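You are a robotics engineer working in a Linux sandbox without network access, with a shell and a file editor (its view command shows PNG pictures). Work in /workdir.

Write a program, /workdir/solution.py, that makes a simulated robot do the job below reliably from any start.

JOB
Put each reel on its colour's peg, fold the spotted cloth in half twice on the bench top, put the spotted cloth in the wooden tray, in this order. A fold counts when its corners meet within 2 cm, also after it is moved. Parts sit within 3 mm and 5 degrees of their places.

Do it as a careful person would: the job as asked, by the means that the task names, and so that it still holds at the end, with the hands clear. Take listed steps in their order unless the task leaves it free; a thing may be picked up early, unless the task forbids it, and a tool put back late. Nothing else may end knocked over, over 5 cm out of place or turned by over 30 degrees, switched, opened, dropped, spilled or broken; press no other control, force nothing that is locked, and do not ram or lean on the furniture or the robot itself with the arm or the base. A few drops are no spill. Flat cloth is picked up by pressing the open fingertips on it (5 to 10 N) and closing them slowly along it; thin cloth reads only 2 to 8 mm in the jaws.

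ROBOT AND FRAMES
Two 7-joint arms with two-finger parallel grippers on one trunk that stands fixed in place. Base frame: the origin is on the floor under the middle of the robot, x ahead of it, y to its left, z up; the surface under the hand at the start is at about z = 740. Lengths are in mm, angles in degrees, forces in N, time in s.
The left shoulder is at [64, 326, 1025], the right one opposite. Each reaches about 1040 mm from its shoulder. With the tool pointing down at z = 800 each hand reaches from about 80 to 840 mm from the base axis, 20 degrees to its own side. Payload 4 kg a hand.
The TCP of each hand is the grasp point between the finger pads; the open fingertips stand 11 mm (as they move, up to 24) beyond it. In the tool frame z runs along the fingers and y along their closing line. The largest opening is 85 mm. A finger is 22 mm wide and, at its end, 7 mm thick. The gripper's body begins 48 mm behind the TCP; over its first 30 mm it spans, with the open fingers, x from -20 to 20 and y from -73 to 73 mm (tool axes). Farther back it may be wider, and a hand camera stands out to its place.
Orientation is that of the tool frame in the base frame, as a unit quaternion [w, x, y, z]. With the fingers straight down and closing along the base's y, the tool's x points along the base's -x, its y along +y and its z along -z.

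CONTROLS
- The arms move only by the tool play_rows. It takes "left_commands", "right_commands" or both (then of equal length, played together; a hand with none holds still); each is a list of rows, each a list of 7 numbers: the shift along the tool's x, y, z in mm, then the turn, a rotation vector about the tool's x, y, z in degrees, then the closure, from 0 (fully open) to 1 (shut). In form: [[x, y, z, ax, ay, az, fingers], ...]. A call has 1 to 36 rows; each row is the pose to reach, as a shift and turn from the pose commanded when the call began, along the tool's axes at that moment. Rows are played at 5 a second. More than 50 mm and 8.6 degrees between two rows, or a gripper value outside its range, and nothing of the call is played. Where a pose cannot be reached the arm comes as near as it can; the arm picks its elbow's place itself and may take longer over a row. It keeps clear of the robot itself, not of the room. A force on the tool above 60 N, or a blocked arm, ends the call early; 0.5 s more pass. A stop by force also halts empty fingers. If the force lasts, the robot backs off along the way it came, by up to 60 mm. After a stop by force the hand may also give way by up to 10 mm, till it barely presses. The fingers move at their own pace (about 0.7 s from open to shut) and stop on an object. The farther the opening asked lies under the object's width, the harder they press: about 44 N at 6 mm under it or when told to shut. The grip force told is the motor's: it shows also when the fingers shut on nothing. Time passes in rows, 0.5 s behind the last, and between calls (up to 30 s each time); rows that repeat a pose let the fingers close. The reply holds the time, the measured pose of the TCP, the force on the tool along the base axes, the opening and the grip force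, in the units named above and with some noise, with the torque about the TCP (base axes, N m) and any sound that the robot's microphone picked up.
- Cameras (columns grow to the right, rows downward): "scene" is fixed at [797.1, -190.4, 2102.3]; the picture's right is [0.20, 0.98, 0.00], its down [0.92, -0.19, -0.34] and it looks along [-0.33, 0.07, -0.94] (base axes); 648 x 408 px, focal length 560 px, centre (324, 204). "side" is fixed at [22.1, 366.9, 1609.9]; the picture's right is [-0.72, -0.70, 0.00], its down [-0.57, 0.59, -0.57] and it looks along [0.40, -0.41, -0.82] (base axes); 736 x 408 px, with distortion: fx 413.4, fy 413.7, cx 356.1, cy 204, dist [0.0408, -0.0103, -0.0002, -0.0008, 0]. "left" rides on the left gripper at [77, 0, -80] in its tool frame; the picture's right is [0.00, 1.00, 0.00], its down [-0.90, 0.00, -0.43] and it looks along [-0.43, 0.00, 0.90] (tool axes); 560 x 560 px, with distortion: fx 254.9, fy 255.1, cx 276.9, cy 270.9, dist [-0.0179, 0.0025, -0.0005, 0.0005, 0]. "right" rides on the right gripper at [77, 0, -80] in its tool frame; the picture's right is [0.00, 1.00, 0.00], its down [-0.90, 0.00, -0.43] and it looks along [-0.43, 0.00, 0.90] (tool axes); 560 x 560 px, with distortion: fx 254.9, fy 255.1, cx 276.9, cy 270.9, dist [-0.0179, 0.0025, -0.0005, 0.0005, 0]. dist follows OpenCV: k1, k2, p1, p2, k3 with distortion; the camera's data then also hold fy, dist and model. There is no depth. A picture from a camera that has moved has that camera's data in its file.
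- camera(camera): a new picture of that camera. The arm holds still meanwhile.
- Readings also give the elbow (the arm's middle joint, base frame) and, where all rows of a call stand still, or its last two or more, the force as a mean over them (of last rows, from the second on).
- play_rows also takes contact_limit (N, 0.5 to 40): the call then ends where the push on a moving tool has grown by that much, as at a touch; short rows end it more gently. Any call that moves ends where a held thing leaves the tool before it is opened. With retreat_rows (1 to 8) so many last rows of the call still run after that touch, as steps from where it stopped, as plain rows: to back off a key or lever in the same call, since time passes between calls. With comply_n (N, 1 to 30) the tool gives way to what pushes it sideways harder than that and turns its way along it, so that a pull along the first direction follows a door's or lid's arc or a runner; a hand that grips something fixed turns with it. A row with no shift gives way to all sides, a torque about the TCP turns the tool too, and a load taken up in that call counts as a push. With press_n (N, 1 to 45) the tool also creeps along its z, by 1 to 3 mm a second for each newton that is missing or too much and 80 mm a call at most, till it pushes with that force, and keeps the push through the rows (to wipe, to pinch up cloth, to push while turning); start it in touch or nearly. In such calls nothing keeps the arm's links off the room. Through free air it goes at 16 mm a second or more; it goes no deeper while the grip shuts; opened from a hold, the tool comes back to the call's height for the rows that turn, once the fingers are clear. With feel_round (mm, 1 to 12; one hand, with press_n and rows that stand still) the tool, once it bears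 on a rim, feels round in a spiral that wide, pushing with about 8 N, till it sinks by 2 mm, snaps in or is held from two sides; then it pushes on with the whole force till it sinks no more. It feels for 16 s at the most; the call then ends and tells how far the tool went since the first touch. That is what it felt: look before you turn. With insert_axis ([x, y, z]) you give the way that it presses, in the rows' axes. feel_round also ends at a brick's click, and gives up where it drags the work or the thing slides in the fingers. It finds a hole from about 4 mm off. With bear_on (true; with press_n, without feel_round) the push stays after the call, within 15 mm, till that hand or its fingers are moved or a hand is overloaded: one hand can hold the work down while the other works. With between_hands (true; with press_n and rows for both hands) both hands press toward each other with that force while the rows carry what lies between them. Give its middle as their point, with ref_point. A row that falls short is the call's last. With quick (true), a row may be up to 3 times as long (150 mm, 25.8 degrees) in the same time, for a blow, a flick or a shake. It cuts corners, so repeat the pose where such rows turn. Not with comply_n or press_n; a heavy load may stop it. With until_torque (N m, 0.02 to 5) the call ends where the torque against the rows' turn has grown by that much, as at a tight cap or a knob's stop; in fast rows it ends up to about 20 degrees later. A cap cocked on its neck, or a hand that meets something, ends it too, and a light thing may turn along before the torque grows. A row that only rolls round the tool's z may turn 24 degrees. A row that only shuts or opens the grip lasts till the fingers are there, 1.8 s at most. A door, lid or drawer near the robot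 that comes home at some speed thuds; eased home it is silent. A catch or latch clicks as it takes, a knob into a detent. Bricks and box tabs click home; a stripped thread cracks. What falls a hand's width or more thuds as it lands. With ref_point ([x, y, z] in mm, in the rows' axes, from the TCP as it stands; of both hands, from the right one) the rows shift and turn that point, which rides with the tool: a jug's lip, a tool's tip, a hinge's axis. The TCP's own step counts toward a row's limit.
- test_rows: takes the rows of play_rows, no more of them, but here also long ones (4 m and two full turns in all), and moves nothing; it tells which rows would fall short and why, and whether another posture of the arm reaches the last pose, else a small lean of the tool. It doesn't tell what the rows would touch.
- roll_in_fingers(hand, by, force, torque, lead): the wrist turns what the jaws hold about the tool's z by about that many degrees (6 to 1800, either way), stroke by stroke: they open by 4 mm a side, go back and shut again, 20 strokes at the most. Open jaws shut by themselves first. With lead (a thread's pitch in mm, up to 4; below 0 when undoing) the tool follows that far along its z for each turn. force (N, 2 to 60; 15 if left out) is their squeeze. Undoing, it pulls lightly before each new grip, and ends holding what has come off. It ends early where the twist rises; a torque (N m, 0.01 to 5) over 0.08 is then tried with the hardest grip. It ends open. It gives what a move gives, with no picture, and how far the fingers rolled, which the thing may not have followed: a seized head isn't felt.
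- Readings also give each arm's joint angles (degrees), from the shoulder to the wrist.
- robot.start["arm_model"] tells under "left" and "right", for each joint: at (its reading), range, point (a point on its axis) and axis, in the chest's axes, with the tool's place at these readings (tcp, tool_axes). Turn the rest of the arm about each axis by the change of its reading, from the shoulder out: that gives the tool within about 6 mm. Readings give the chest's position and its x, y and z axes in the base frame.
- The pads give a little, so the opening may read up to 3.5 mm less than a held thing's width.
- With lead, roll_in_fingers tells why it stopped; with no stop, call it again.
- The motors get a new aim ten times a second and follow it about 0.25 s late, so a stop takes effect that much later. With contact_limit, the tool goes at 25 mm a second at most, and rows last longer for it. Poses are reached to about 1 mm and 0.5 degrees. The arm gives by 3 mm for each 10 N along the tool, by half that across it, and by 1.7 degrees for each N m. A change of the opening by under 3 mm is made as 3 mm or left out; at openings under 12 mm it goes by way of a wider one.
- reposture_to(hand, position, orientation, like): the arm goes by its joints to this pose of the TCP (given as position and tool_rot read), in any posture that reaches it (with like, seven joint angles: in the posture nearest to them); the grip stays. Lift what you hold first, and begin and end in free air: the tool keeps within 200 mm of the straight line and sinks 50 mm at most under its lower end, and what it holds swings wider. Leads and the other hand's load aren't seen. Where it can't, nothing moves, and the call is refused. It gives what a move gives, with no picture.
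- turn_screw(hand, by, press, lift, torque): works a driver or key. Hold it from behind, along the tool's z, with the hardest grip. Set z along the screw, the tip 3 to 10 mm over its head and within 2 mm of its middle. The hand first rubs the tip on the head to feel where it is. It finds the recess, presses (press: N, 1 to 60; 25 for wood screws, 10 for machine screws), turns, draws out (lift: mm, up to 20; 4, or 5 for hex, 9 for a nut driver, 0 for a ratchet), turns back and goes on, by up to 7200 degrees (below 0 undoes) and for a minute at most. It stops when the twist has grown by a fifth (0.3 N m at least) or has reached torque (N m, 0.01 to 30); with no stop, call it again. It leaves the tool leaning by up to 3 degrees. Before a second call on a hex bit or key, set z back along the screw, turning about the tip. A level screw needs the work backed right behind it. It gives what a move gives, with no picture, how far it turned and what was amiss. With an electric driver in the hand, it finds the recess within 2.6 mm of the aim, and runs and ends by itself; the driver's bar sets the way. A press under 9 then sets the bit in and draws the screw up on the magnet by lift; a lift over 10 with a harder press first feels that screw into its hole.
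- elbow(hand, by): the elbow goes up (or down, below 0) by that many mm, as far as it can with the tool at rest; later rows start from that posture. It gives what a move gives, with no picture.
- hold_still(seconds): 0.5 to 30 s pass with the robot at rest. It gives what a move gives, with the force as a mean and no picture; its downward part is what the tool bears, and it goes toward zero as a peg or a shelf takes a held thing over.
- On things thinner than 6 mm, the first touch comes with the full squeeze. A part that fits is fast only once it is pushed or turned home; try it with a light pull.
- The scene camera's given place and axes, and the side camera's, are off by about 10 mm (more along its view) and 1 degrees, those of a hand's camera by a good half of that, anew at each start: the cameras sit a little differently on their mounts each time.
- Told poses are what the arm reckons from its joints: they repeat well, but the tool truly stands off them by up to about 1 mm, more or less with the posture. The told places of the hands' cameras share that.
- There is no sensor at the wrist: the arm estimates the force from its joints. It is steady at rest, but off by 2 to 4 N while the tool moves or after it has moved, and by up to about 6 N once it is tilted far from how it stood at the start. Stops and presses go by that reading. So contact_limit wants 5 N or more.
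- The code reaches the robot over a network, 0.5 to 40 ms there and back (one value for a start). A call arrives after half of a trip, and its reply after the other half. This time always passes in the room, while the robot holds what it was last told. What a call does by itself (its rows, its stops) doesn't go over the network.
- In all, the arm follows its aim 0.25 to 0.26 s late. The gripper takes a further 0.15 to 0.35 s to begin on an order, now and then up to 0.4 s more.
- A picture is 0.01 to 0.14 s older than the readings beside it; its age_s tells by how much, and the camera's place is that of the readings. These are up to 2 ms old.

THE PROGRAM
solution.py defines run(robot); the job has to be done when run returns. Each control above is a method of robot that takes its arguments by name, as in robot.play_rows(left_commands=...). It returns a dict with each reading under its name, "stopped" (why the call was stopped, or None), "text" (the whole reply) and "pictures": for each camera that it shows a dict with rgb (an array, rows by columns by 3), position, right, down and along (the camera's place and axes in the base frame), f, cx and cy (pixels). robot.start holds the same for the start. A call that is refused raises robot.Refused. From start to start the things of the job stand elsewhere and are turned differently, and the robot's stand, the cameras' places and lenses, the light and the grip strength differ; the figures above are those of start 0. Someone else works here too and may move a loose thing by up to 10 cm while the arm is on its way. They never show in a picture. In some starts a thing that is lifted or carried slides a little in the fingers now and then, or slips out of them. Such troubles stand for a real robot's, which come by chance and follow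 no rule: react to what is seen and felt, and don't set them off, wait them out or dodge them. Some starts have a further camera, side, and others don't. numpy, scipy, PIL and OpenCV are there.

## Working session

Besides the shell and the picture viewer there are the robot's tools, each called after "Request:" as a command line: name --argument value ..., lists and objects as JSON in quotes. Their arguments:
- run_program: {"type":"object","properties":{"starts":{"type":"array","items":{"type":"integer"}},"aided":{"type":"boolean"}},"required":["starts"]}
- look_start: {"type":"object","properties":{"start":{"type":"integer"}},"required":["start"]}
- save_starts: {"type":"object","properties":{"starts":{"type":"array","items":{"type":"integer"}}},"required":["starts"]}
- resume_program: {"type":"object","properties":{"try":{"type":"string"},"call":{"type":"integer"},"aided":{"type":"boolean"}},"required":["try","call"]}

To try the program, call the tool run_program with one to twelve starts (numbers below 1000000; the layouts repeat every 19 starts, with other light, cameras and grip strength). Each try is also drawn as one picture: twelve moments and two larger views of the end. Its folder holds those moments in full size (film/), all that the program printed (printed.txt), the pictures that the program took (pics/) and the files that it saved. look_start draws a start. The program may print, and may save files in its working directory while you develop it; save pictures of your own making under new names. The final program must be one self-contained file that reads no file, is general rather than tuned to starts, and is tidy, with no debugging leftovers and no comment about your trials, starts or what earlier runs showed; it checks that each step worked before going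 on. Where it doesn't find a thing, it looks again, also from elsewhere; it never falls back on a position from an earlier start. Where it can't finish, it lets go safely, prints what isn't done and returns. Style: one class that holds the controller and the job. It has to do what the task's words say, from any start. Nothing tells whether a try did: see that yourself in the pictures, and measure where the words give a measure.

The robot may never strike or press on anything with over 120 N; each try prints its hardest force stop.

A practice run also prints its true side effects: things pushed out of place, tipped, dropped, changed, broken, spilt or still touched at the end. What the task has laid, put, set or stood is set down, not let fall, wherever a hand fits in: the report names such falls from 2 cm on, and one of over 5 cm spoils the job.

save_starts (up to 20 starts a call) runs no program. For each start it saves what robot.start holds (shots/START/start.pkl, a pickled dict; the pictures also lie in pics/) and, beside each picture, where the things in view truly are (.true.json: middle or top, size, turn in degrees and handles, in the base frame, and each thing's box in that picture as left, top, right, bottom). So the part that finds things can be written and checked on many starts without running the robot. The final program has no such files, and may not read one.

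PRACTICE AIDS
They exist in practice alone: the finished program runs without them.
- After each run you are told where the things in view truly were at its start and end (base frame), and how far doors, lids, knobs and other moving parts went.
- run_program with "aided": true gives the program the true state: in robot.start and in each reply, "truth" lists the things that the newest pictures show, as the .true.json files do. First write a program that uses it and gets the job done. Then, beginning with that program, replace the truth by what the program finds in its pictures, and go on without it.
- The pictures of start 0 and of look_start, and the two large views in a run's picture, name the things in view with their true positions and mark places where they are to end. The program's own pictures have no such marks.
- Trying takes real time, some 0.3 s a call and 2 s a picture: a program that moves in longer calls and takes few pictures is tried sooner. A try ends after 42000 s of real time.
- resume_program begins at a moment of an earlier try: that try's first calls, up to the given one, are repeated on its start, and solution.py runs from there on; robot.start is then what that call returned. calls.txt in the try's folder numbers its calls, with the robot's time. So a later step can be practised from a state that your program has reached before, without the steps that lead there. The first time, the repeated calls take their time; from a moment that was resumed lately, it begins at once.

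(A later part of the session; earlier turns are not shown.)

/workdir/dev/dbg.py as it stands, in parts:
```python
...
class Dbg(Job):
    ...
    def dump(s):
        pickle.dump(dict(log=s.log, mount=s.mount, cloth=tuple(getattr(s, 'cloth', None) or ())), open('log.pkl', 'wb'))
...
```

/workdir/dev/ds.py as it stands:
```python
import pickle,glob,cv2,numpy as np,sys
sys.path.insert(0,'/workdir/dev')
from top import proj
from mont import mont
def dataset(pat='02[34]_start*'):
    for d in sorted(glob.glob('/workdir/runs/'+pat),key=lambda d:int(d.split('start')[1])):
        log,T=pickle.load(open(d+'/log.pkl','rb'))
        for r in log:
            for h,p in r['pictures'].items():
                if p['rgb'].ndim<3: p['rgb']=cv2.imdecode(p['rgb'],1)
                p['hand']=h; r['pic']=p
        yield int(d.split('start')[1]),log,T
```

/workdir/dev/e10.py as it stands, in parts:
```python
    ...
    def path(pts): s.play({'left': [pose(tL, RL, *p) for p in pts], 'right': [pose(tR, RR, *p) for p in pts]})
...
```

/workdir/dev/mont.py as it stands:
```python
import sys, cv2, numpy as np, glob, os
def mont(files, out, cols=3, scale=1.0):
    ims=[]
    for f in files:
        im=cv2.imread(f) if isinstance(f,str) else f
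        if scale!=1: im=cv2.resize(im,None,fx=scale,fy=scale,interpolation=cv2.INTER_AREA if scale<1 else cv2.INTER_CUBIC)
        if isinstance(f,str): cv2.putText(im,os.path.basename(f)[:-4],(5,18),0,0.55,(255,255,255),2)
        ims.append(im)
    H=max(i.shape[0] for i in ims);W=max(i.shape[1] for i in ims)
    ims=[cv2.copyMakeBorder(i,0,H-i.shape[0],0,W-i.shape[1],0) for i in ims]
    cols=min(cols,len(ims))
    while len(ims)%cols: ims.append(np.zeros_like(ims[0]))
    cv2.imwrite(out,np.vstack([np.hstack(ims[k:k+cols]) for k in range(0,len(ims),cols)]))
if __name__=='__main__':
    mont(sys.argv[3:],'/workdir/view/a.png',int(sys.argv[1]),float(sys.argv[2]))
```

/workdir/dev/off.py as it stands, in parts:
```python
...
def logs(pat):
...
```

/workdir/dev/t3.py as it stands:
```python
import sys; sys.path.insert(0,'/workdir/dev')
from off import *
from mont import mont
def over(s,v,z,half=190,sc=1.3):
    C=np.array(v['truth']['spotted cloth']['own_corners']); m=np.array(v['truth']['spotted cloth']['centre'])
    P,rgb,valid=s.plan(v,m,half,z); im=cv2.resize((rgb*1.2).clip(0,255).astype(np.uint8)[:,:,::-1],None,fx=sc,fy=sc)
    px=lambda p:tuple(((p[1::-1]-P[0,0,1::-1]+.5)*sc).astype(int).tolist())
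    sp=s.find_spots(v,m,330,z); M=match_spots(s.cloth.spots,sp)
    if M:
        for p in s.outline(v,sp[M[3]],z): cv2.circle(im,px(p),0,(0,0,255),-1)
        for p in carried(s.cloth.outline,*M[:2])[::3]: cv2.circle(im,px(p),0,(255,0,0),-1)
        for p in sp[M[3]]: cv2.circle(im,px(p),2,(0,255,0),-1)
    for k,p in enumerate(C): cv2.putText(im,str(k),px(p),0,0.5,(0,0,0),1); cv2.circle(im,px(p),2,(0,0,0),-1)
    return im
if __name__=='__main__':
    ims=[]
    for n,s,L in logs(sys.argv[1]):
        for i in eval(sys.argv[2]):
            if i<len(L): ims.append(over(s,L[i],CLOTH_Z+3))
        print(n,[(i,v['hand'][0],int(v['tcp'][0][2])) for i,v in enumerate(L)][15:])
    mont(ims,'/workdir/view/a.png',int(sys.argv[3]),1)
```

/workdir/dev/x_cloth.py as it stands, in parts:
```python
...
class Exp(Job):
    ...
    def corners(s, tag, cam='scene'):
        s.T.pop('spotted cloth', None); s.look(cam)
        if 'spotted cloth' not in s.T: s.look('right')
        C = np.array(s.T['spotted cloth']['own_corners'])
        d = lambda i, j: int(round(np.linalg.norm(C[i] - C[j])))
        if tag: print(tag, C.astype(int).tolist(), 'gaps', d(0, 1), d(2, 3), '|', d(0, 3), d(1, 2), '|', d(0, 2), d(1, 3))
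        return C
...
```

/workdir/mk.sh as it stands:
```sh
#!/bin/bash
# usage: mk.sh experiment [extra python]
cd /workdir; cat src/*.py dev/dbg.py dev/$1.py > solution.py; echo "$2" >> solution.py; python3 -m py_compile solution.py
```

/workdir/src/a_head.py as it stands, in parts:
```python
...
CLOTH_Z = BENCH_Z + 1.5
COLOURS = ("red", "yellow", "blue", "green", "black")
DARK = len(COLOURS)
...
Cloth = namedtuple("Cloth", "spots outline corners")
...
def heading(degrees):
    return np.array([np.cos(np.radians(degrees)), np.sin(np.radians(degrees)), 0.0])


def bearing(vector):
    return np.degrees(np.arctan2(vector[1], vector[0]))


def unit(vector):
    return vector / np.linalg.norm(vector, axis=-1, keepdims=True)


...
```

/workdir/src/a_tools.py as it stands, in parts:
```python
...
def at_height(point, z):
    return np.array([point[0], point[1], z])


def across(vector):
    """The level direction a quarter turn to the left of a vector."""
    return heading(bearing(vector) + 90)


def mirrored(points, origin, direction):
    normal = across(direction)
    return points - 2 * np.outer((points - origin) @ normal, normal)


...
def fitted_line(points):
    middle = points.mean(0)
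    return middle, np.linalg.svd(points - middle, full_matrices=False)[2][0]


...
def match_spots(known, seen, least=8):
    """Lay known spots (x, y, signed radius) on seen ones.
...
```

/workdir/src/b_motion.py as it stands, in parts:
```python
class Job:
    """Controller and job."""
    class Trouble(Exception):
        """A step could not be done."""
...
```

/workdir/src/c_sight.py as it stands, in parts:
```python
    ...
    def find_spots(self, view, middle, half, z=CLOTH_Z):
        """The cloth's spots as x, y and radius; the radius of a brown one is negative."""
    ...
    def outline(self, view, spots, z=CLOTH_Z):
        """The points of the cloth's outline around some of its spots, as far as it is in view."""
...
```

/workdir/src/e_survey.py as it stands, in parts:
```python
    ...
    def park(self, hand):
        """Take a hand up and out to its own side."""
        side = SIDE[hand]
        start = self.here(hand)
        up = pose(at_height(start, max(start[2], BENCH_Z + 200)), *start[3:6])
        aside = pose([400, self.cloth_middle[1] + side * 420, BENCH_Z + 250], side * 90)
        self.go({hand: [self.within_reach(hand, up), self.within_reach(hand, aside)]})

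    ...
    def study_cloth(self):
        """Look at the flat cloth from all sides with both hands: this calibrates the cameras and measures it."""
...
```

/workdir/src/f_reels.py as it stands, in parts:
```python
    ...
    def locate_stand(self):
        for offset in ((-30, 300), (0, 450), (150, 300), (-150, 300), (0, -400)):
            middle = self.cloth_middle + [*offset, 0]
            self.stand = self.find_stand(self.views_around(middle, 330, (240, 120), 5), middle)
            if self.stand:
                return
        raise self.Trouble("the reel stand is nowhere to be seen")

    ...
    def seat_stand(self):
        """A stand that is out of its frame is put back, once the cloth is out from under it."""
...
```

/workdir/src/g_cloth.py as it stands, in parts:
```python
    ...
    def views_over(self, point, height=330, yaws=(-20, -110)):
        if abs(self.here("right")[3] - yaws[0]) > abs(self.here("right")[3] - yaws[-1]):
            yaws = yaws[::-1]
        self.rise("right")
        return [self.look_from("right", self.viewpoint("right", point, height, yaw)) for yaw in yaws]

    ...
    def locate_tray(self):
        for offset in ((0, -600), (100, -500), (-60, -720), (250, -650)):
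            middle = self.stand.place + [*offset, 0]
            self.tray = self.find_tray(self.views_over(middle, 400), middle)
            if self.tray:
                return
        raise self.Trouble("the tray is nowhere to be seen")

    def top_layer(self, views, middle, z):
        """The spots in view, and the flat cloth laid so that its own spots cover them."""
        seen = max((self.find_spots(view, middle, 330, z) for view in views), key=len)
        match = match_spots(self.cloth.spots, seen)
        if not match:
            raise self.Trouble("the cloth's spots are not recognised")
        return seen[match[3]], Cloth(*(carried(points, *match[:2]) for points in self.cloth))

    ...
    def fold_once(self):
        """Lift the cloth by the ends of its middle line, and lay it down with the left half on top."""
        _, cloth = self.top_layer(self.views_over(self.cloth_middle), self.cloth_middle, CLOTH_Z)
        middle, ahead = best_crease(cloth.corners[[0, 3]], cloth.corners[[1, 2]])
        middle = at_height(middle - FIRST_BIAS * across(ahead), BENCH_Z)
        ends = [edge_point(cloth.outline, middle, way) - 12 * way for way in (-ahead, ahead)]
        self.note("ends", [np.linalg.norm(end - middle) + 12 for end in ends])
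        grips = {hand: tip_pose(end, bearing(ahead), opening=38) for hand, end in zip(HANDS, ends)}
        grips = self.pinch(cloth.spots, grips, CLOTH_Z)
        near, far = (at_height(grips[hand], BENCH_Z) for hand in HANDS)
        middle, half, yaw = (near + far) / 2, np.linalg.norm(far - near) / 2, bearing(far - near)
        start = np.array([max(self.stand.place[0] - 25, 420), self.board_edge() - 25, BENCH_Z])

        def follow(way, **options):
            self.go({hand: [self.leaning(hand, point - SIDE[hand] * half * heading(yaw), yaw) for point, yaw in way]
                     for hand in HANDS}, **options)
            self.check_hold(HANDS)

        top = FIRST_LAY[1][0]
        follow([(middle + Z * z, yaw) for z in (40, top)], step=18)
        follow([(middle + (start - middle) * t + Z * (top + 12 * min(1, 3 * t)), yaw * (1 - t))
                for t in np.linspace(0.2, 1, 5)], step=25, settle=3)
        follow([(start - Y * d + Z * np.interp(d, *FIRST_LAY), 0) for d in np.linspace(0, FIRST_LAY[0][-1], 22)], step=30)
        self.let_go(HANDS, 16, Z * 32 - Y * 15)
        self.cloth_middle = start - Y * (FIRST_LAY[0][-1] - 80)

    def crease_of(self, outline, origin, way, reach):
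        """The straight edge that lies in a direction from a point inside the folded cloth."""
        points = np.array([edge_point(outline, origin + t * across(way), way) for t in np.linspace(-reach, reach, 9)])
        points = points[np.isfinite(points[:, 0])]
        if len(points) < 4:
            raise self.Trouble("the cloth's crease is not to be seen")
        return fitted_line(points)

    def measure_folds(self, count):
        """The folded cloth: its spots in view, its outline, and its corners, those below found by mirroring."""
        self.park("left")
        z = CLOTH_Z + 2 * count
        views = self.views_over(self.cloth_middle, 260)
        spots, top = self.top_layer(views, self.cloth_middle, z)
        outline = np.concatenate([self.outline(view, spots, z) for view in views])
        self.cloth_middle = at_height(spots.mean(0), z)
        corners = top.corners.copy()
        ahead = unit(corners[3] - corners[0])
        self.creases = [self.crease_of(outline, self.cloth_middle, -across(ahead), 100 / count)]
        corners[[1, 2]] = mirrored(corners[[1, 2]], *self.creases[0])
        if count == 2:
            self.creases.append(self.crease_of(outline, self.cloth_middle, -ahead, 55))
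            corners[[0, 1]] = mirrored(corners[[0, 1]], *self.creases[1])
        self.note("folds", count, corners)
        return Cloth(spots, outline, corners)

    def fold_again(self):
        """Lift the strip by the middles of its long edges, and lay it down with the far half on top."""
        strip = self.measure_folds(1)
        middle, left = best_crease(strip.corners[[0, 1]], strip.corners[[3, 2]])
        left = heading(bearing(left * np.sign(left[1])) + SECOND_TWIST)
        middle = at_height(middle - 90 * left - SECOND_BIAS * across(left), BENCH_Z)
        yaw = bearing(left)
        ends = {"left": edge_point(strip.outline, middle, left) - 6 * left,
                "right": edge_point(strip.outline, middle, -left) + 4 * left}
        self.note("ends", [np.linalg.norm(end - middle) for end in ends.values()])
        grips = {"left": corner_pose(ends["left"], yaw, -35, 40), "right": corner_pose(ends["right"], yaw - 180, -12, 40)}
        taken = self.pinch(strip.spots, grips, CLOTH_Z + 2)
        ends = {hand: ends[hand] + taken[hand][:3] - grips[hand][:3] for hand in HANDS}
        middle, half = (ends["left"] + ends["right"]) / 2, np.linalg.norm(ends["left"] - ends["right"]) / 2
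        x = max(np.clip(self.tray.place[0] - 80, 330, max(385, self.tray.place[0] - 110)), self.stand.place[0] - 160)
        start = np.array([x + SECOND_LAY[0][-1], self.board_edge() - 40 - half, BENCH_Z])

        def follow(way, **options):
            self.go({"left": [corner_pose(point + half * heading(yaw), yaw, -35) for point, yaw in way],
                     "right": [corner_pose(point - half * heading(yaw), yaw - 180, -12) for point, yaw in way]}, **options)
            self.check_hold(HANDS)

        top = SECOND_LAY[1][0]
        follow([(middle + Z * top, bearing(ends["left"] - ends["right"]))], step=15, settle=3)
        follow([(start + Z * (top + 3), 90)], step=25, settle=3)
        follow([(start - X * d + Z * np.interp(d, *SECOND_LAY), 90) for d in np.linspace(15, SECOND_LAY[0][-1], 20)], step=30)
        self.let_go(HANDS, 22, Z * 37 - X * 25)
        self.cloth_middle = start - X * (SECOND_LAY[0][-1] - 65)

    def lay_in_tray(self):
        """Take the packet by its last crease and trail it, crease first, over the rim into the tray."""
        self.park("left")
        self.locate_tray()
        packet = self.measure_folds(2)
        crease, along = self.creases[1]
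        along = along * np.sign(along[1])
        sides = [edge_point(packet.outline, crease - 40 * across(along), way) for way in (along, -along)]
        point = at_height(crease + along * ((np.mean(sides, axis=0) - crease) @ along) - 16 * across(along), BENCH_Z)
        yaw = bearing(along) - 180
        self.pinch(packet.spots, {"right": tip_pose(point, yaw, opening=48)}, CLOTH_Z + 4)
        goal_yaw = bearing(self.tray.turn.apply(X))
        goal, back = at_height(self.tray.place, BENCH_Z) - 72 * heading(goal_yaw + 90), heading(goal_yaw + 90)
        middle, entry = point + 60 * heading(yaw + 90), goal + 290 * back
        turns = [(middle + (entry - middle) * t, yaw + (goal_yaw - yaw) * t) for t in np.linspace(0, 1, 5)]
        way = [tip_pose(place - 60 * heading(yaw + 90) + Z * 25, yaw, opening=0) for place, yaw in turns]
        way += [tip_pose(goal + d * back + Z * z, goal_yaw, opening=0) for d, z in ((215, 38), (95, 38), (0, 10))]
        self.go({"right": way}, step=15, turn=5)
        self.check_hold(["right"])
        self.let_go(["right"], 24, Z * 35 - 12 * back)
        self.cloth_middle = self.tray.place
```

View /workdir/view/a.png

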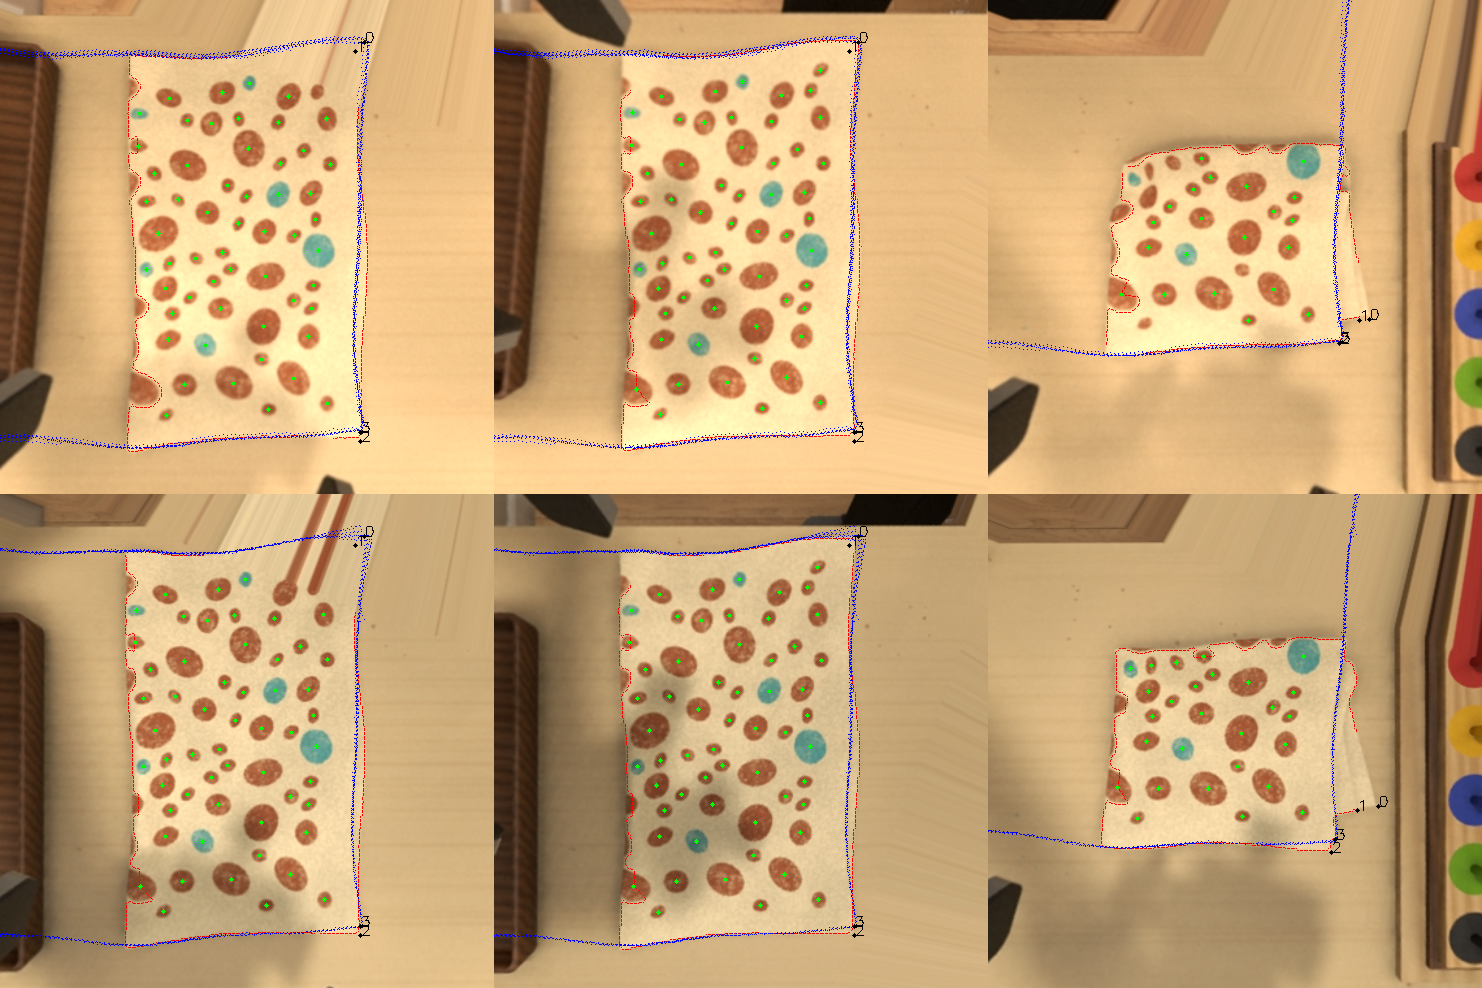

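View /workdir/runs/035_start29/film.png

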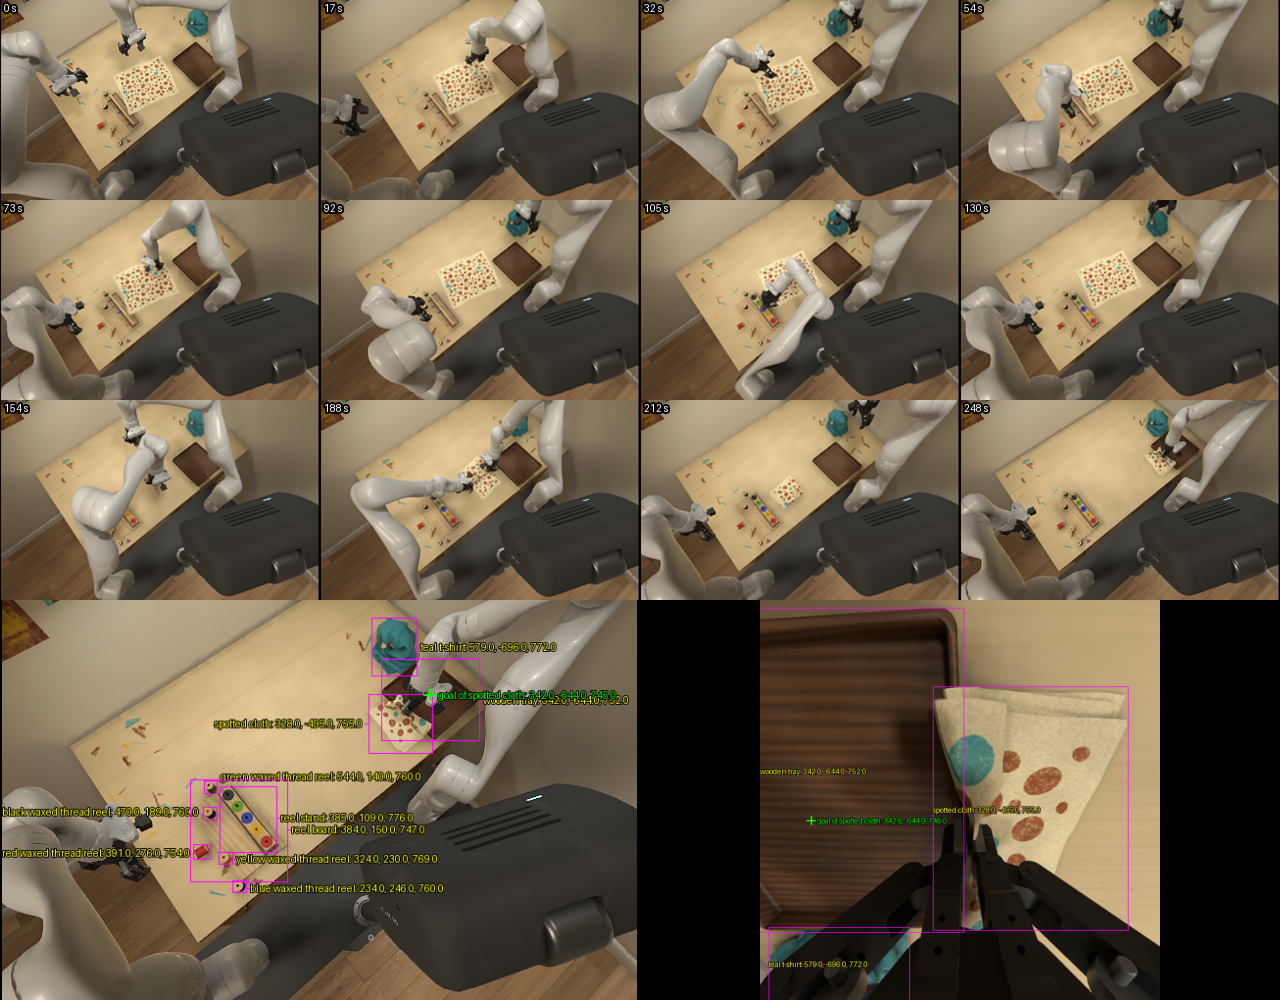

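```bash
cd /workdir && tail -14 runs/035_start29/calls.txt | tr '\n' ';'; tail -22 runs/035_start0/calls.txt | tr '\n' ';'; ls runs/035_start29/film
```

```text
115 216.5 s play_rows;116 219.8 s play_rows;117 219.8 s camera;118 223.4 s play_rows;119 223.4 s camera;120 225.8 s play_rows;121 225.8 s camera;122 226.8 s play_rows;123 228.1 s play_rows;124 229.8 s play_rows;125 238.1 s play_rows;126 238.9 s play_rows;127 247.1 s play_rows;128 248.4 s play_rows;88 169.7 s play_rows;89 173.0 s play_rows;90 173.1 s camera;91 176.6 s play_rows;92 176.6 s camera;93 178.9 s play_rows;94 178.9 s camera;95 179.8 s play_rows;96 180.9 s play_rows;97 182.6 s play_rows;98 189.9 s play_rows;99 190.6 s play_rows;100 198.3 s play_rows;101 199.4 s play_rows;102 200.8 s play_rows;103 202.1 s play_rows;104 203.0 s play_rows;105 206.7 s play_rows;106 208.2 s play_rows;107 208.2 s camera;108 211.7 s play_rows;109 211.7 s camera;00_0s.png
01_17s.png
02_32s.png
03_54s.png
04_73s.png
05_92s.png
06_105s.png
07_130s.png
08_154s.png
09_188s.png
10_212s.png
11_248s.png
```

```bash
cd /workdir && python3 - <<'EOF'
p='/workdir/src/g_cloth.py'; s=open(p).read()
a=s.index('    def crease_of('); b=s.index('    def measure_folds(')
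s=s[:a]+'''    def crease_of(self, outline, origin, way):
        """The straight edge that lies in about a direction from a point inside the folded cloth."""
        points = outline[unit(outline - origin) @ way > 0.45]
        if len(points) < 60:
            raise self.Trouble("the cloth's crease is not to be seen")
        best = []
        for angle in np.arange(-12, 12, 0.5):
            depths = points @ heading(bearing(way) + angle)
            counts, edges = np.histogram(depths, np.arange(depths.min() - 2, depths.max() + 2, 0.5))
            close = np.abs(depths - edges[ndimage.uniform_filter1d(counts * 1.0, 5).argmax()] - 0.25) < 1.5
            best = max(best, points[close], key=len)
        return fitted_line(best)

'''+s[b:]
s=s.replace("-across(ahead), 100 / count)]","-across(ahead))]").replace("-ahead, 55))","-ahead))")
s=s.replace("z = CLOTH_Z + 2 * count","z = LAYER_Z[count]").replace("grips, CLOTH_Z + 2)","grips, LAYER_Z[1])").replace("CLOTH_Z + 4)","LAYER_Z[2])")
open(p,'w').write(s)
p='/workdir/src/a_head.py'; s=open(p).read()
s=s.replace("COLOURS =","LAYER_Z = (CLOTH_Z, CLOTH_Z + 2.5, CLOTH_Z + 7.0)\nCOLOURS =",1)
open(p,'w').write(s)
EOF
cat > /tmp/a.py <<'EOF'
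import sys; sys.path.insert(0,'/workdir/dev')
from off import *
for n,s,L in logs('035_start*'):
    idx=[i for i,v in enumerate(L) if v['hand']=='right' and 905<v['tcp'][0][2]<915 and i>20]
    for count,k in ((1,0),(2,2)):
        vs=[L[idx[k]],L[idx[k+1]]]; T=vs[0]['truth']['spotted cloth']; C=np.array(T['own_corners'])
        s.park=lambda h:0; s.views_over=lambda *a:vs; s.note=lambda *a:0; s.cloth_middle=np.array(T['centre'])
        c=s.measure_folds(count); print(n,count,(c.corners-C)[:,:2].round().tolist(),C[:,2])
        for z in (742,744,746,748,750,752):
            a,b=(s.find_spots(v,s.cloth_middle,200,z) for v in vs); M=match_spots(a,b); print(z, np.abs(M[0]*(a[M[2],0]+1j*a[M[2],1]).mean()+M[1]-(a[M[2],0]+1j*a[M[2],1]).mean()).round(1),end='; ')
        print()
EOF
python3 /tmp/a.py
```

```text
0 1 [[-2.0, 1.0], [-19.0, -3.0], [-21.0, 23.0], [-2.0, 3.0]] [743. 741. 741. 744.]
742 0.7; 744 0.7; 746 0.8; 748 0.8; 750 0.8; 752 0.9; 
0 2 [[16.0, -6.0], [-26.0, 41.0], [33.0, 0.0], [-0.0, 2.0]] [741. 743. 743. 746.]
742 0.6; 744 0.6; 746 0.7; 748 0.7; 750 0.7; 752 0.7; 
1 1 [[1.0, -2.0], [-17.0, -6.0], [-19.0, 22.0], [0.0, 1.0]] [743. 741. 741. 744.]
742 0.1; 744 0.1; 746 0.1; 748 0.1; 750 0.1; 752 0.1; 
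1 2 [[4.0, 11.0], [8.0, 24.0], [-14.0, 23.0], [2.0, 1.0]] [741. 743. 741. 745.]
742 0.2; 744 0.2; 746 0.1; 748 0.1; 750 0.1; 752 0.1; 
29 1 [[-4.0, 5.0], [-17.0, -6.0], [-18.0, 24.0], [-2.0, 3.0]] [742. 741. 741. 744.]
742 0.3; 744 0.2; 746 0.1; 748 0.1; 750 0.0; 752 0.0; 
29 2 [[14.0, 9.0], [-22.0, 42.0], [34.0, -1.0], [1.0, 2.0]] [741. 743. 742. 747.]
742 0.8; 744 0.7; 746 0.7; 748 0.6; 750 0.6; 752 0.5; 
```

```bash
cd /workdir && cat > /tmp/a.py <<'EOF'
import sys; sys.path.insert(0,'/workdir/dev')
from off import *
for n,s,L in logs('035_start[01]'):
    idx=[i for i,v in enumerate(L) if v['hand']=='right' and 905<v['tcp'][0][2]<915 and i>20]
    vs=[L[idx[0]],L[idx[1]]]; T=vs[0]['truth']['spotted cloth']; C=np.array(T['own_corners'])
    s.park=lambda h:0; s.views_over=lambda *a:vs; s.note=lambda *a:0; s.cloth_middle=np.array(T['centre'])
    sp,top=s.top_layer(vs,s.cloth_middle,744); c=s.measure_folds(1)
    print(top.corners[:,:2].round().tolist(), s.creases[0][0], bearing(s.creases[0][1]), C[:,:2].tolist())
    F=np.array(L[1]['truth']['spotted cloth']['own_corners']); print((s.cloth.corners-F)[:,:2].round().tolist(), [np.linalg.norm(F[i]-F[j]).round(1) for i,j in ((0,1),(1,2),(2,3),(3,0),(0,2),(1,3))])
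EOF
python3 /tmp/a.py
```

```text
[[256.0, -63.0], [263.0, -425.0], [563.0, -426.0], [556.0, -64.0]] [ 413.4 -241.9  744. ] 2.7692134949119187 [[258.0, -64.0], [265.0, -71.0], [565.0, -67.0], [558.0, -67.0]]
[[-2.0, -1.0], [-2.0, 0.0], [-2.0, 1.0], [-2.0, 1.0]] [np.float64(362.6), np.float64(300.2), np.float64(362.6), np.float64(300.2), np.float64(477.2), np.float64(464.2)]
[[298.0, -216.0], [306.0, -577.0], [605.0, -577.0], [597.0, -216.0]] [ 453.  -393.5  744. ] 3.0193789641983506 [[297.0, -214.0], [304.0, -221.0], [604.0, -217.0], [597.0, -217.0]]
[[0.0, 0.0], [-1.0, -2.0], [0.0, -0.0], [1.0, -1.0]] [np.float64(359.0), np.float64(299.5), np.float64(361.5), np.float64(298.9), np.float64(474.2), np.float64(462.1)]
```

```bash
cd /workdir && cat >> /tmp/a.py <<'EOF'
    o=c.outline; o=o[o[:,1]<C[0,1]-150]
    print([(x,int(o[abs(o[:,0]-x)<8,1].min())) for x in range(int(C[0,0])+20,int(C[3,0])+15,20) if (abs(o[:,0]-x)<8).any()])
EOF
python3 /tmp/a.py | grep '^\[('
```

```text
[(278, -245), (298, -247), (318, -247), (338, -247), (358, -246), (378, -246), (398, -245), (418, -242), (438, -241), (458, -240), (478, -241), (498, -242), (518, -240), (538, -245), (558, -247)]
[(317, -397), (337, -397), (357, -398), (377, -397), (397, -397), (417, -396), (437, -395), (457, -393), (477, -392), (497, -391), (517, -392), (537, -392), (557, -394), (577, -396), (597, -398)]
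```

```bash
cd /workdir && cat > /tmp/a.py <<'EOF'
import sys; sys.path.insert(0,'/workdir/dev')
from t3 import *
ims=[]
for n,s,L in logs('035_start[01]'):
    for i in (24,25):
        im=over(s,L[i],744,190,3)[60:1080,250:400]; ims.append(cv2.rotate(im,cv2.ROTATE_90_COUNTERCLOCKWISE))
mont(ims,'/workdir/view/a.png',1,1)
EOF
python3 /tmp/a.py
```

```text
(no output)
```

View /workdir/view/a.png

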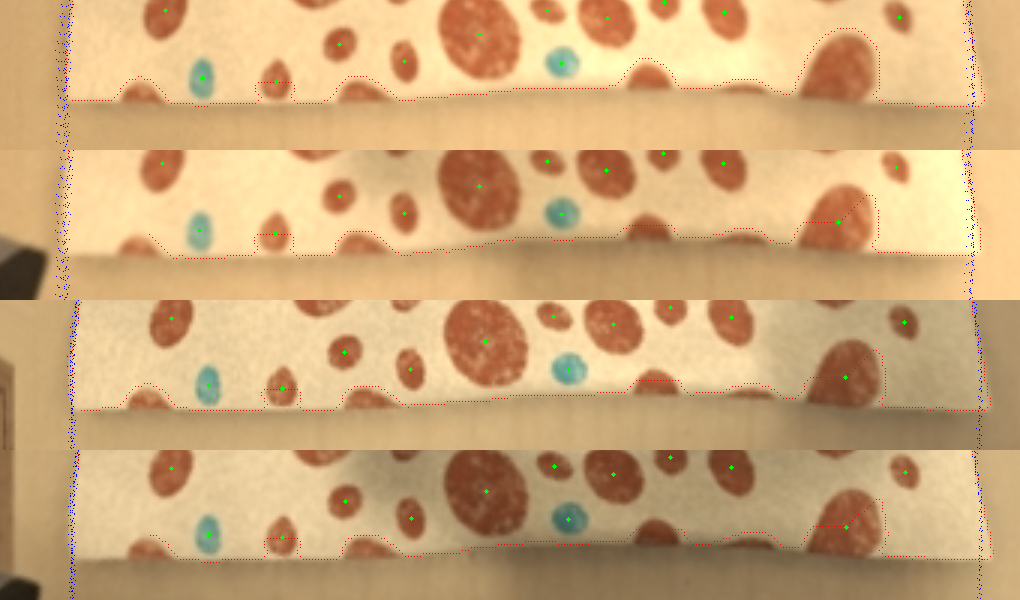

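```bash
cd /workdir && python3 - <<'EOF'
p='/workdir/src/g_cloth.py'; s=open(p).read()
a=s.index('    def crease_of('); b=s.index('    def measure_folds(')
s=s[:a]+'''    def crease_of(self, outline, origin, way):
        """The line that touches the folded cloth's edge from outside, in about a direction from its middle."""
        points = outline[unit(outline - origin) @ way > 0.3] - origin
        if len(points) < 60:
            raise self.Trouble("the cloth's crease is not to be seen")
        normals = np.array([heading(bearing(way) + angle) for angle in np.arange(-12, 12, 0.2)])
        depths = np.percentile(points @ normals.T, 95, axis=0)
        return origin + normals[depths.argmin()] * depths.min(), across(normals[depths.argmin()])

'''+s[b:]
open(p,'w').write(s)
EOF
cat > /tmp/a.py <<'EOF'
import sys; sys.path.insert(0,'/workdir/dev')
from off import *
for n,s,L in logs(sys.argv[1]):
    idx=[i for i,v in enumerate(L) if v['hand']=='right' and 905<v['tcp'][0][2]<915 and i>20]
    for count,k in ((1,0),(2,2)):
        vs=[L[idx[k]],L[idx[k+1]]]; T=vs[0]['truth']['spotted cloth']; C=np.array(T['own_corners'])
        s.park=lambda h:0; s.views_over=lambda *a:vs; s.note=lambda *a:0; s.cloth_middle=np.array(T['centre'])
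        c=s.measure_folds(count); print(n,count,(c.corners-C)[:,:2].round().tolist(),[round(bearing(x[1]),1) for x in s.creases])
EOF
cp /tmp/a.py dev/t4.py; python3 dev/t4.py '035*'
```

```text
0 1 [[-2.0, 1.0], [-2.0, 3.0], [-2.0, 0.0], [-2.0, 3.0]] [np.float64(-0.0)]
0 2 [[9.0, 1.0], [-40.0, 46.0], [36.0, -6.0], [-0.0, 2.0]] [np.float64(-6.1), np.float64(-87.1)]
1 1 [[1.0, -2.0], [2.0, 2.0], [1.0, -2.0], [0.0, 1.0]] [np.float64(-0.0)]
1 2 [[2.0, 10.0], [-27.0, 40.0], [13.0, 2.0], [2.0, 1.0]] [np.float64(-5.3), np.float64(-84.9)]
29 1 [[-4.0, 5.0], [-0.0, 0.0], [1.0, 1.0], [-2.0, 3.0]] [np.float64(-0.4)]
29 2 [[9.0, 13.0], [-21.0, 34.0], [29.0, -5.0], [1.0, 2.0]] [np.float64(-4.2), np.float64(-87.4)]
```

```bash
cd /workdir && python3 - <<'EOF'
p='/workdir/src/g_cloth.py'; s=open(p).read()
a=s.index('    def measure_folds('); b=s.index('    def fold_again(')
s=s[:a]+'''    def measure_fold(self, before, count):
        """The cloth after a fold, from what it was before. The corners that lie below are found by mirroring."""
        self.park("left")
        z = LAYER_Z[count]
        views = self.views_over(self.cloth_middle, 260)
        spots, top = self.top_layer(before, views, z)
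        outline = np.concatenate([self.outline(view, spots, z) for view in views])
        self.cloth_middle = at_height(spots.mean(0), z)
        corners = top.corners.copy()
        ahead = unit(corners[3] - corners[0])
        below, way = ([1, 2], -across(ahead)) if count == 1 else ([0, 1], -ahead)
        self.crease = self.crease_of(outline, self.cloth_middle, way)
        corners[below] = mirrored(corners[below], *self.crease)
        self.note("folds", count, corners)
        return Cloth(spots, outline, corners)

'''+s[b:]
s=s.replace('''    def top_layer(self, views, middle, z):
        """The spots in view, and the flat cloth laid so that its own spots cover them."""
        seen = max((self.find_spots(view, middle, 330, z) for view in views), key=len)
        match = match_spots(self.cloth.spots, seen)''','''    def top_layer(self, known, views, z):
        """The spots in view, and the known cloth laid so that its own spots cover them."""
        seen = max((self.find_spots(view, self.cloth_middle, 330, z) for view in views), key=len)
        match = match_spots(known.spots, seen)''').replace("for points in self.cloth))","for points in known))")
s=s.replace("self.top_layer(self.views_over(self.cloth_middle), self.cloth_middle, CLOTH_Z)","self.top_layer(self.cloth, self.views_over(self.cloth_middle), CLOTH_Z)")
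s=s.replace("strip = self.measure_folds(1)","strip = self.strip = self.measure_fold(self.cloth, 1)").replace("packet = self.measure_folds(2)","packet = self.measure_fold(self.strip, 2)").replace("self.creases[1]","self.crease")
open(p,'w').write(s)
EOF
cat > dev/x_fold.py <<'EOF'
class Exp(Dbg):
    def gaps(s):
        C = np.array(s.T['spotted cloth']['own_corners']); d = lambda i, j: int(round(np.linalg.norm(C[i] - C[j])))
        return C, [d(0, 1), d(2, 3), d(0, 3), d(1, 2), d(0, 2), d(1, 3)]
    def note(s, tag, *x):
        if tag == 'close': print(x[0][0], x[1][:2], x[2] and len(x[2][2]), end=' ')
        elif tag == 'hold': print(*x[0], sep='/', end=' ')
        elif tag == 'folds':
            C, g = s.gaps(); i = lambda a: str(a[..., :2].round().astype(int).tolist()).replace(' ', '')
            print('\nF', x[0], g[:2] if x[0] == 1 else g, 't-b', i(C[[0, 3]] - C[[1, 2]]), *(['f-n', i(C[[3, 2]] - C[[0, 1]])] if x[0] == 2 else []), 'err', i(x[1] - C))
def run(robot):
    s = Exp(robot); s.reels = {}
    rng = np.random.default_rng(int(abs(sum(robot.start['pictures']['scene']['position'])) * 10))
    v = VARIANTS[rng.integers(len(VARIANTS))]; print('VARIANT', v); globals().update(v)
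    try:
        s.study_cloth(); s.locate_stand(); s.seat_stand(); s.park('left'); s.locate_tray()
        s.fold_once(); s.fold_again()
        if TRAY: s.lay_in_tray()
        s.measure_fold(s.strip, 2)
        if TRAY: print('DONE', (np.array(s.T['spotted cloth']['own_corners']) - s.T['wooden tray']['centre']).astype(int).tolist())
    except Job.Trouble as e:
        print('TROUBLE', e)
    finally: s.dump()
TRAY = False; VARIANTS = [{}]
EOF
./mk.sh x_fold
```

```text
(no output)
```

Request:
run_program --starts '[0,1,3,7,18]' --aided true

```text
start 0: the program ran to its end; ended at 161 s after 87 calls; force stops 0; side effects: none; picture: runs/036_start0/film.png
truly, at the start (base frame, mm): red waxed thread reel middle [431.0, 271.0, 769.0], turned -25.0 degrees; yellow waxed thread reel middle [553.0, 245.0, 769.0], turned -90.0 degrees; blue waxed thread reel middle [354.0, 322.0, 754.0], turned 174.0 degrees; green waxed thread reel middle [299.0, 238.0, 769.0], turned -101.0 degrees; black waxed thread reel middle [426.0, 216.0, 769.0], turned -104.0 degrees; spotted cloth middle [501.0, -94.0, 741.0], its own corners [[370.0, 112.0, 741.0], [327.0, -248.0, 741.0], [624.0, -292.0, 741.0], [667.0, 68.0, 742.0]], 100% lying open; bench top top [635.0, -155.0, 740.0], turned -90.0 degrees; sewing tray top [391.0, -423.0, 745.0], turned -95.0 degrees; reel board middle [435.0, 200.0, 747.0], turned -90.0 degrees; reel stand middle [435.0, 160.0, 771.0], turned -90.0 degrees; wooden tray middle [391.0, -423.0, 752.0], turned -95.0 degrees
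truly, at the end (base frame, mm): red waxed thread reel middle [431.0, 271.0, 769.0], turned -25.0 degrees; yellow waxed thread reel middle [553.0, 245.0, 769.0], turned -90.0 degrees; blue waxed thread reel middle [354.0, 322.0, 754.0], turned 174.0 degrees; green waxed thread reel middle [299.0, 238.0, 769.0], turned -101.0 degrees; black waxed thread reel middle [426.0, 216.0, 769.0], turned -104.0 degrees; spotted cloth middle [387.0, -3.0, 745.0], its own corners [[447.0, 101.0, 741.0], [459.0, 85.0, 742.0], [461.0, 77.0, 744.0], [434.0, 84.0, 748.0]], 27% lying open; bench top top [635.0, -155.0, 740.0], turned -90.0 degrees; sewing tray top [391.0, -423.0, 745.0], turned -95.0 degrees; reel stand middle [435.0, 160.0, 771.0], turned -90.0 degrees; reel board middle [435.0, 200.0, 747.0], turned -90.0 degrees; wooden tray middle [391.0, -423.0, 752.0], turned -95.0 degrees
VARIANT {}
l [ 0.3 -0.9] 20 r [-1.   0.8] 44 2.4/2.4 2.4/2.4 2.4/2.4 2.4/2.4 
F 1 [9, 7] t-b [[-6,6],[-6,0]] err [[-3,3],[-1,1],[0,-2],[-2,4]]
l [0.8 0.6] 46 r [ 0.8 -0.4] 54 3.6/3.2 3.6/3.2 3.6/3.2 3.6/3.2 
F 2 [20, 28, 23, 8, 28, 26] t-b [[-12,16],[-27,7]] f-n [[-13,-17],[2,-8]] err [[8,5],[-10,12],[-3,4],[16,3]]

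start 1: the program ran to its end; ended at 99 s after 57 calls; force stops 0; side effects: cover cloth is still touched; picture: runs/036_start1/film.png
truly, at the start (base frame, mm): red waxed thread reel middle [313.0, 4.0, 754.0], turned -89.0 degrees; yellow waxed thread reel middle [478.0, 118.0, 769.0], turned -160.0 degrees; blue waxed thread reel middle [329.0, 127.0, 760.0], turned -171.0 degrees; green waxed thread reel middle [423.0, 154.0, 764.0], turned 129.0 degrees; black waxed thread reel middle [534.0, 74.0, 769.0], turned -113.0 degrees; spotted cloth middle [568.0, -244.0, 741.0], its own corners [[479.0, -20.0, 757.0], [368.0, -361.0, 741.0], [650.0, -462.0, 741.0], [761.0, -118.0, 742.0]], 100% lying open; bench top top [685.0, -305.0, 740.0], turned -90.0 degrees; sewing tray top [491.0, -572.0, 745.0], turned -90.0 degrees; reel stand middle [485.0, 10.0, 771.0], turned -90.0 degrees; reel board middle [485.0, 50.0, 747.0], turned -90.0 degrees; wooden tray middle [491.0, -572.0, 752.0], turned -90.0 degrees
truly, at the end (base frame, mm): red waxed thread reel middle [313.0, 4.0, 754.0], turned -89.0 degrees; yellow waxed thread reel middle [478.0, 118.0, 769.0], turned -160.0 degrees; blue waxed thread reel middle [329.0, 127.0, 760.0], turned -171.0 degrees; green waxed thread reel middle [423.0, 154.0, 764.0], turned 129.0 degrees; black waxed thread reel middle [534.0, 74.0, 769.0], turned -113.0 degrees; spotted cloth middle [568.0, -247.0, 742.0], its own corners [[472.0, -36.0, 741.0], [375.0, -350.0, 741.0], [659.0, -447.0, 741.0], [756.0, -135.0, 742.0]], 95% lying open; bench top top [685.0, -305.0, 740.0], turned -90.0 degrees; sewing tray top [491.0, -572.0, 745.0], turned -90.0 degrees; reel stand middle [485.0, 10.0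, 771.0], turned -90.0 degrees; reel board middle [485.0, 50.0, 747.0], turned -90.0 degrees; wooden tray middle [491.0, -572.0, 752.0], turned -90.0 degrees
VARIANT {}
l [-0.3  1.4] 21 r [0.2 0.1] 38 0.0/2.4 TROUBLE the cloth is not in the fingers

start 3: the program ran to its end; ended at 94 s after 57 calls; force stops 0; side effects: cover cloth is still touched; picture: runs/036_start3/film.png
truly, at the start (base frame, mm): red waxed thread reel middle [385.0, 145.0, 769.0], turned -90.0 degrees; yellow waxed thread reel middle [543.0, 57.0, 760.0], turned -76.0 degrees; blue waxed thread reel middle [217.0, 138.0, 754.0], turned -93.0 degrees; green waxed thread reel middle [313.0, 200.0, 760.0], turned -44.0 degrees; black waxed thread reel middle [444.0, 145.0, 769.0], turned -90.0 degrees; spotted cloth middle [462.0, -204.0, 741.0], its own corners [[321.0, -5.0, 741.0], [295.0, -366.0, 741.0], [594.0, -396.0, 741.0], [620.0, -35.0, 742.0]], 100% lying open; bench top top [585.0, -255.0, 740.0], turned -90.0 degrees; sewing tray top [384.0, -513.0, 745.0], turned -85.0 degrees; reel stand middle [385.0, 60.0, 771.0], turned -90.0 degrees; reel board middle [385.0, 100.0, 747.0], turned -90.0 degrees; wooden tray middle [384.0, -513.0, 752.0], turned -85.0 degrees
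truly, at the end (base frame, mm): red waxed thread reel middle [385.0, 145.0, 769.0], turned -90.0 degrees; yellow waxed thread reel middle [543.0, 57.0, 760.0], turned -76.0 degrees; blue waxed thread reel middle [217.0, 138.0, 754.0], turned -93.0 degrees; green waxed thread reel middle [313.0, 200.0, 760.0], turned -44.0 degrees; black waxed thread reel middle [444.0, 145.0, 769.0], turned -90.0 degrees; spotted cloth middle [463.0, -205.0, 741.0], its own corners [[319.0, -23.0, 741.0], [299.0, -352.0, 741.0], [598.0, -379.0, 741.0], [618.0, -51.0, 742.0]], 94% lying open; bench top top [585.0, -255.0, 740.0], turned -90.0 degrees; sewing tray top [384.0, -513.0, 745.0], turned -85.0 degrees; reel stand middle [385.0, 60.0, 771.0], turned -90.0 degrees; reel board middle [385.0, 100.0, 747.0], turned -90.0 degrees; wooden tray middle [384.0, -513.0, 752.0], turned -85.0 degrees
VARIANT {}
l [-0.3 -0.3] 26 r [0.1 0.6] 49 1.1/2.2 TROUBLE the cloth is not in the fingers

start 7: the program ran to its end; ended at 164 s after 87 calls; force stops 0; side effects: none; picture: runs/036_start7/film.png
truly, at the start (base frame, mm): red waxed thread reel middle [440.0, 265.0, 754.0], turned -6.0 degrees; yellow waxed thread reel middle [528.0, 189.0, 769.0], turned -165.0 degrees; blue waxed thread reel middle [279.0, 239.0, 760.0], turned 156.0 degrees; green waxed thread reel middle [380.0, 263.0, 754.0], turned 176.0 degrees; black waxed thread reel middle [426.0, 162.0, 769.0], turned 82.0 degrees; spotted cloth middle [489.0, -204.0, 744.0], its own corners [[398.0, 21.0, 741.0], [292.0, -326.0, 742.0], [571.0, -411.0, 746.0], [681.0, -77.0, 742.0]], 100% lying open; bench top top [635.0, -205.0, 740.0], turned -90.0 degrees; sewing tray top [470.0, -455.0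, 745.0], turned -87.0 degrees; reel board middle [435.0, 150.0, 747.0], turned -90.0 degrees; reel stand middle [435.0, 110.0, 771.0], turned -90.0 degrees; wooden tray middle [470.0, -455.0, 752.0], turned -87.0 degrees
truly, at the end (base frame, mm): red waxed thread reel middle [440.0, 265.0, 754.0], turned -6.0 degrees; yellow waxed thread reel middle [528.0, 189.0, 769.0], turned -165.0 degrees; blue waxed thread reel middle [279.0, 239.0, 760.0], turned 156.0 degrees; green waxed thread reel middle [380.0, 263.0, 754.0], turned 176.0 degrees; black waxed thread reel middle [426.0, 162.0, 769.0], turned 82.0 degrees; spotted cloth middle [442.0, -49.0, 745.0], its own corners [[510.0, 47.0, 741.0], [505.0, 40.0, 743.0], [499.0, 44.0, 744.0], [497.0, 44.0, 748.0]], 26% lying open; bench top top [635.0, -205.0, 740.0], turned -90.0 degrees; sewing tray top [470.0, -455.0, 745.0], turned -87.0 degrees; reel stand middle [435.0, 110.0, 771.0], turned -90.0 degrees; reel board middle [435.0, 150.0, 747.0], turned -90.0 degrees; wooden tray middle [470.0, -455.0, 752.0], turned -87.0 degrees
VARIANT {}
l [-0.9  0.4] 25 r [ 0.4 -0.2] 36 2.5/5.0 2.2/2.5 2.2/2.5 2.2/2.5 
F 1 [10, 6] t-b [[-6,8],[-5,0]] err [[0,1],[7,5],[6,-2],[-1,0]]
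l [-0.8  0.9] 44 r [ 0.3 -0.1] 53 6.1/6.8 3.6/3.6 3.6/3.6 4.0/3.6 
F 2 [9, 4, 15, 7, 12, 10] t-b [[5,7],[-2,0]] f-n [[-13,-3],[-6,4]] err [[12,-1],[4,2],[13,-1],[2,0]]

start 18: the program ran to its end; ended at 156 s after 87 calls; force stops 0; side effects: none; picture: runs/036_start18/film.png
truly, at the start (base frame, mm): red waxed thread reel middle [535.0, 95.0, 769.0], turned -90.0 degrees; yellow waxed thread reel middle [538.0, 173.0, 754.0], turned -1.0 degrees; blue waxed thread reel middle [379.0, 146.0, 760.0], turned 69.0 degrees; green waxed thread reel middle [647.0, 77.0, 769.0], turned -173.0 degrees; black waxed thread reel middle [459.0, 117.0, 769.0], turned -6.0 degrees; spotted cloth middle [526.0, -290.0, 742.0], its own corners [[465.0, -55.0, 741.0], [313.0, -384.0, 740.0], [586.0, -471.0, 795.0], [733.0, -188.0, 742.0]], 100% lying open; bench top top [735.0, -305.0, 740.0], turned -90.0 degrees; sewing tray top [497.0, -576.0, 745.0], turned -95.0 degrees; reel stand middle [535.0, 10.0, 771.0], turned -90.0 degrees; reel board middle [535.0, 50.0, 747.0], turned -90.0 degrees; wooden tray middle [497.0, -576.0, 752.0], turned -95.0 degrees
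truly, at the end (base frame, mm): red waxed thread reel middle [535.0, 95.0, 769.0], turned -90.0 degrees; yellow waxed thread reel middle [538.0, 173.0, 754.0], turned -1.0 degrees; blue waxed thread reel middle [379.0, 146.0, 760.0], turned 69.0 degrees; green waxed thread reel middle [647.0, 77.0, 769.0], turned -173.0 degrees; black waxed thread reel middle [459.0, 117.0, 769.0], turned -6.0 degrees; spotted cloth middle [441.0, -171.0, 745.0], its own corners [[512.0, -84.0, 741.0], [503.0, -91.0, 742.0], [514.0, -73.0, 741.0], [496.0, -77.0, 747.0]], 28% lying open; bench top top [735.0, -305.0, 740.0], turned -90.0 degrees; sewing tray top [497.0, -576.0, 745.0], turned -95.0 degrees; reel stand middle [535.0, 10.0, 771.0], turned -90.0 degrees; reel board middle [535.0, 50.0, 747.0], turned -90.0 degrees; wooden tray middle [497.0, -576.0, 752.0], turned -95.0 degrees
VARIANT {}
l [0.5 1.2] 32 r [-0.3  0.2] 36 1.6/2.3 1.3/2.3 1.3/2.3 1.3/2.3 
F 1 [14, 14] t-b [[-14,0],[-14,0]] err [[-1,2],[4,11],[3,0],[-1,1]]
l [-0.4  1.6] 45 r [ 0.  -0.1] 54 3.6/2.9 3.6/2.9 3.6/2.9 3.6/2.9 
F 2 [11, 19, 18, 21, 11, 16] t-b [[9,7],[-18,-4]] f-n [[-16,7],[11,18]] err [[5,9],[-5,24],[-1,-2],[-1,2]]
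```

```bash
cd /workdir && python3 dev/t3.py '036_start[07]' '(25,26,29)' 3 >/dev/null; cp view/a.png view/b.png; python3 dev/t3.py '036_start18' '(25,26,29)' 3; python3 -c "
import cv2,numpy as np
cv2.imwrite('/workdir/view/a.png',np.vstack([cv2.imread('/workdir/view/b.png'),cv2.imread('/workdir/view/a.png')]))"
```

```text
18 [(15, 'l', 930), (16, 'l', 931), (17, 'l', 931), (18, 'r', 1051), (19, 'r', 1050), (20, 'r', 982), (21, 'r', 981), (22, 'l', 823), (23, 'r', 822), (24, 'r', 911), (25, 'r', 911), (26, 'l', 822), (27, 'r', 823), (28, 'r', 911), (29, 'r', 910)]
```

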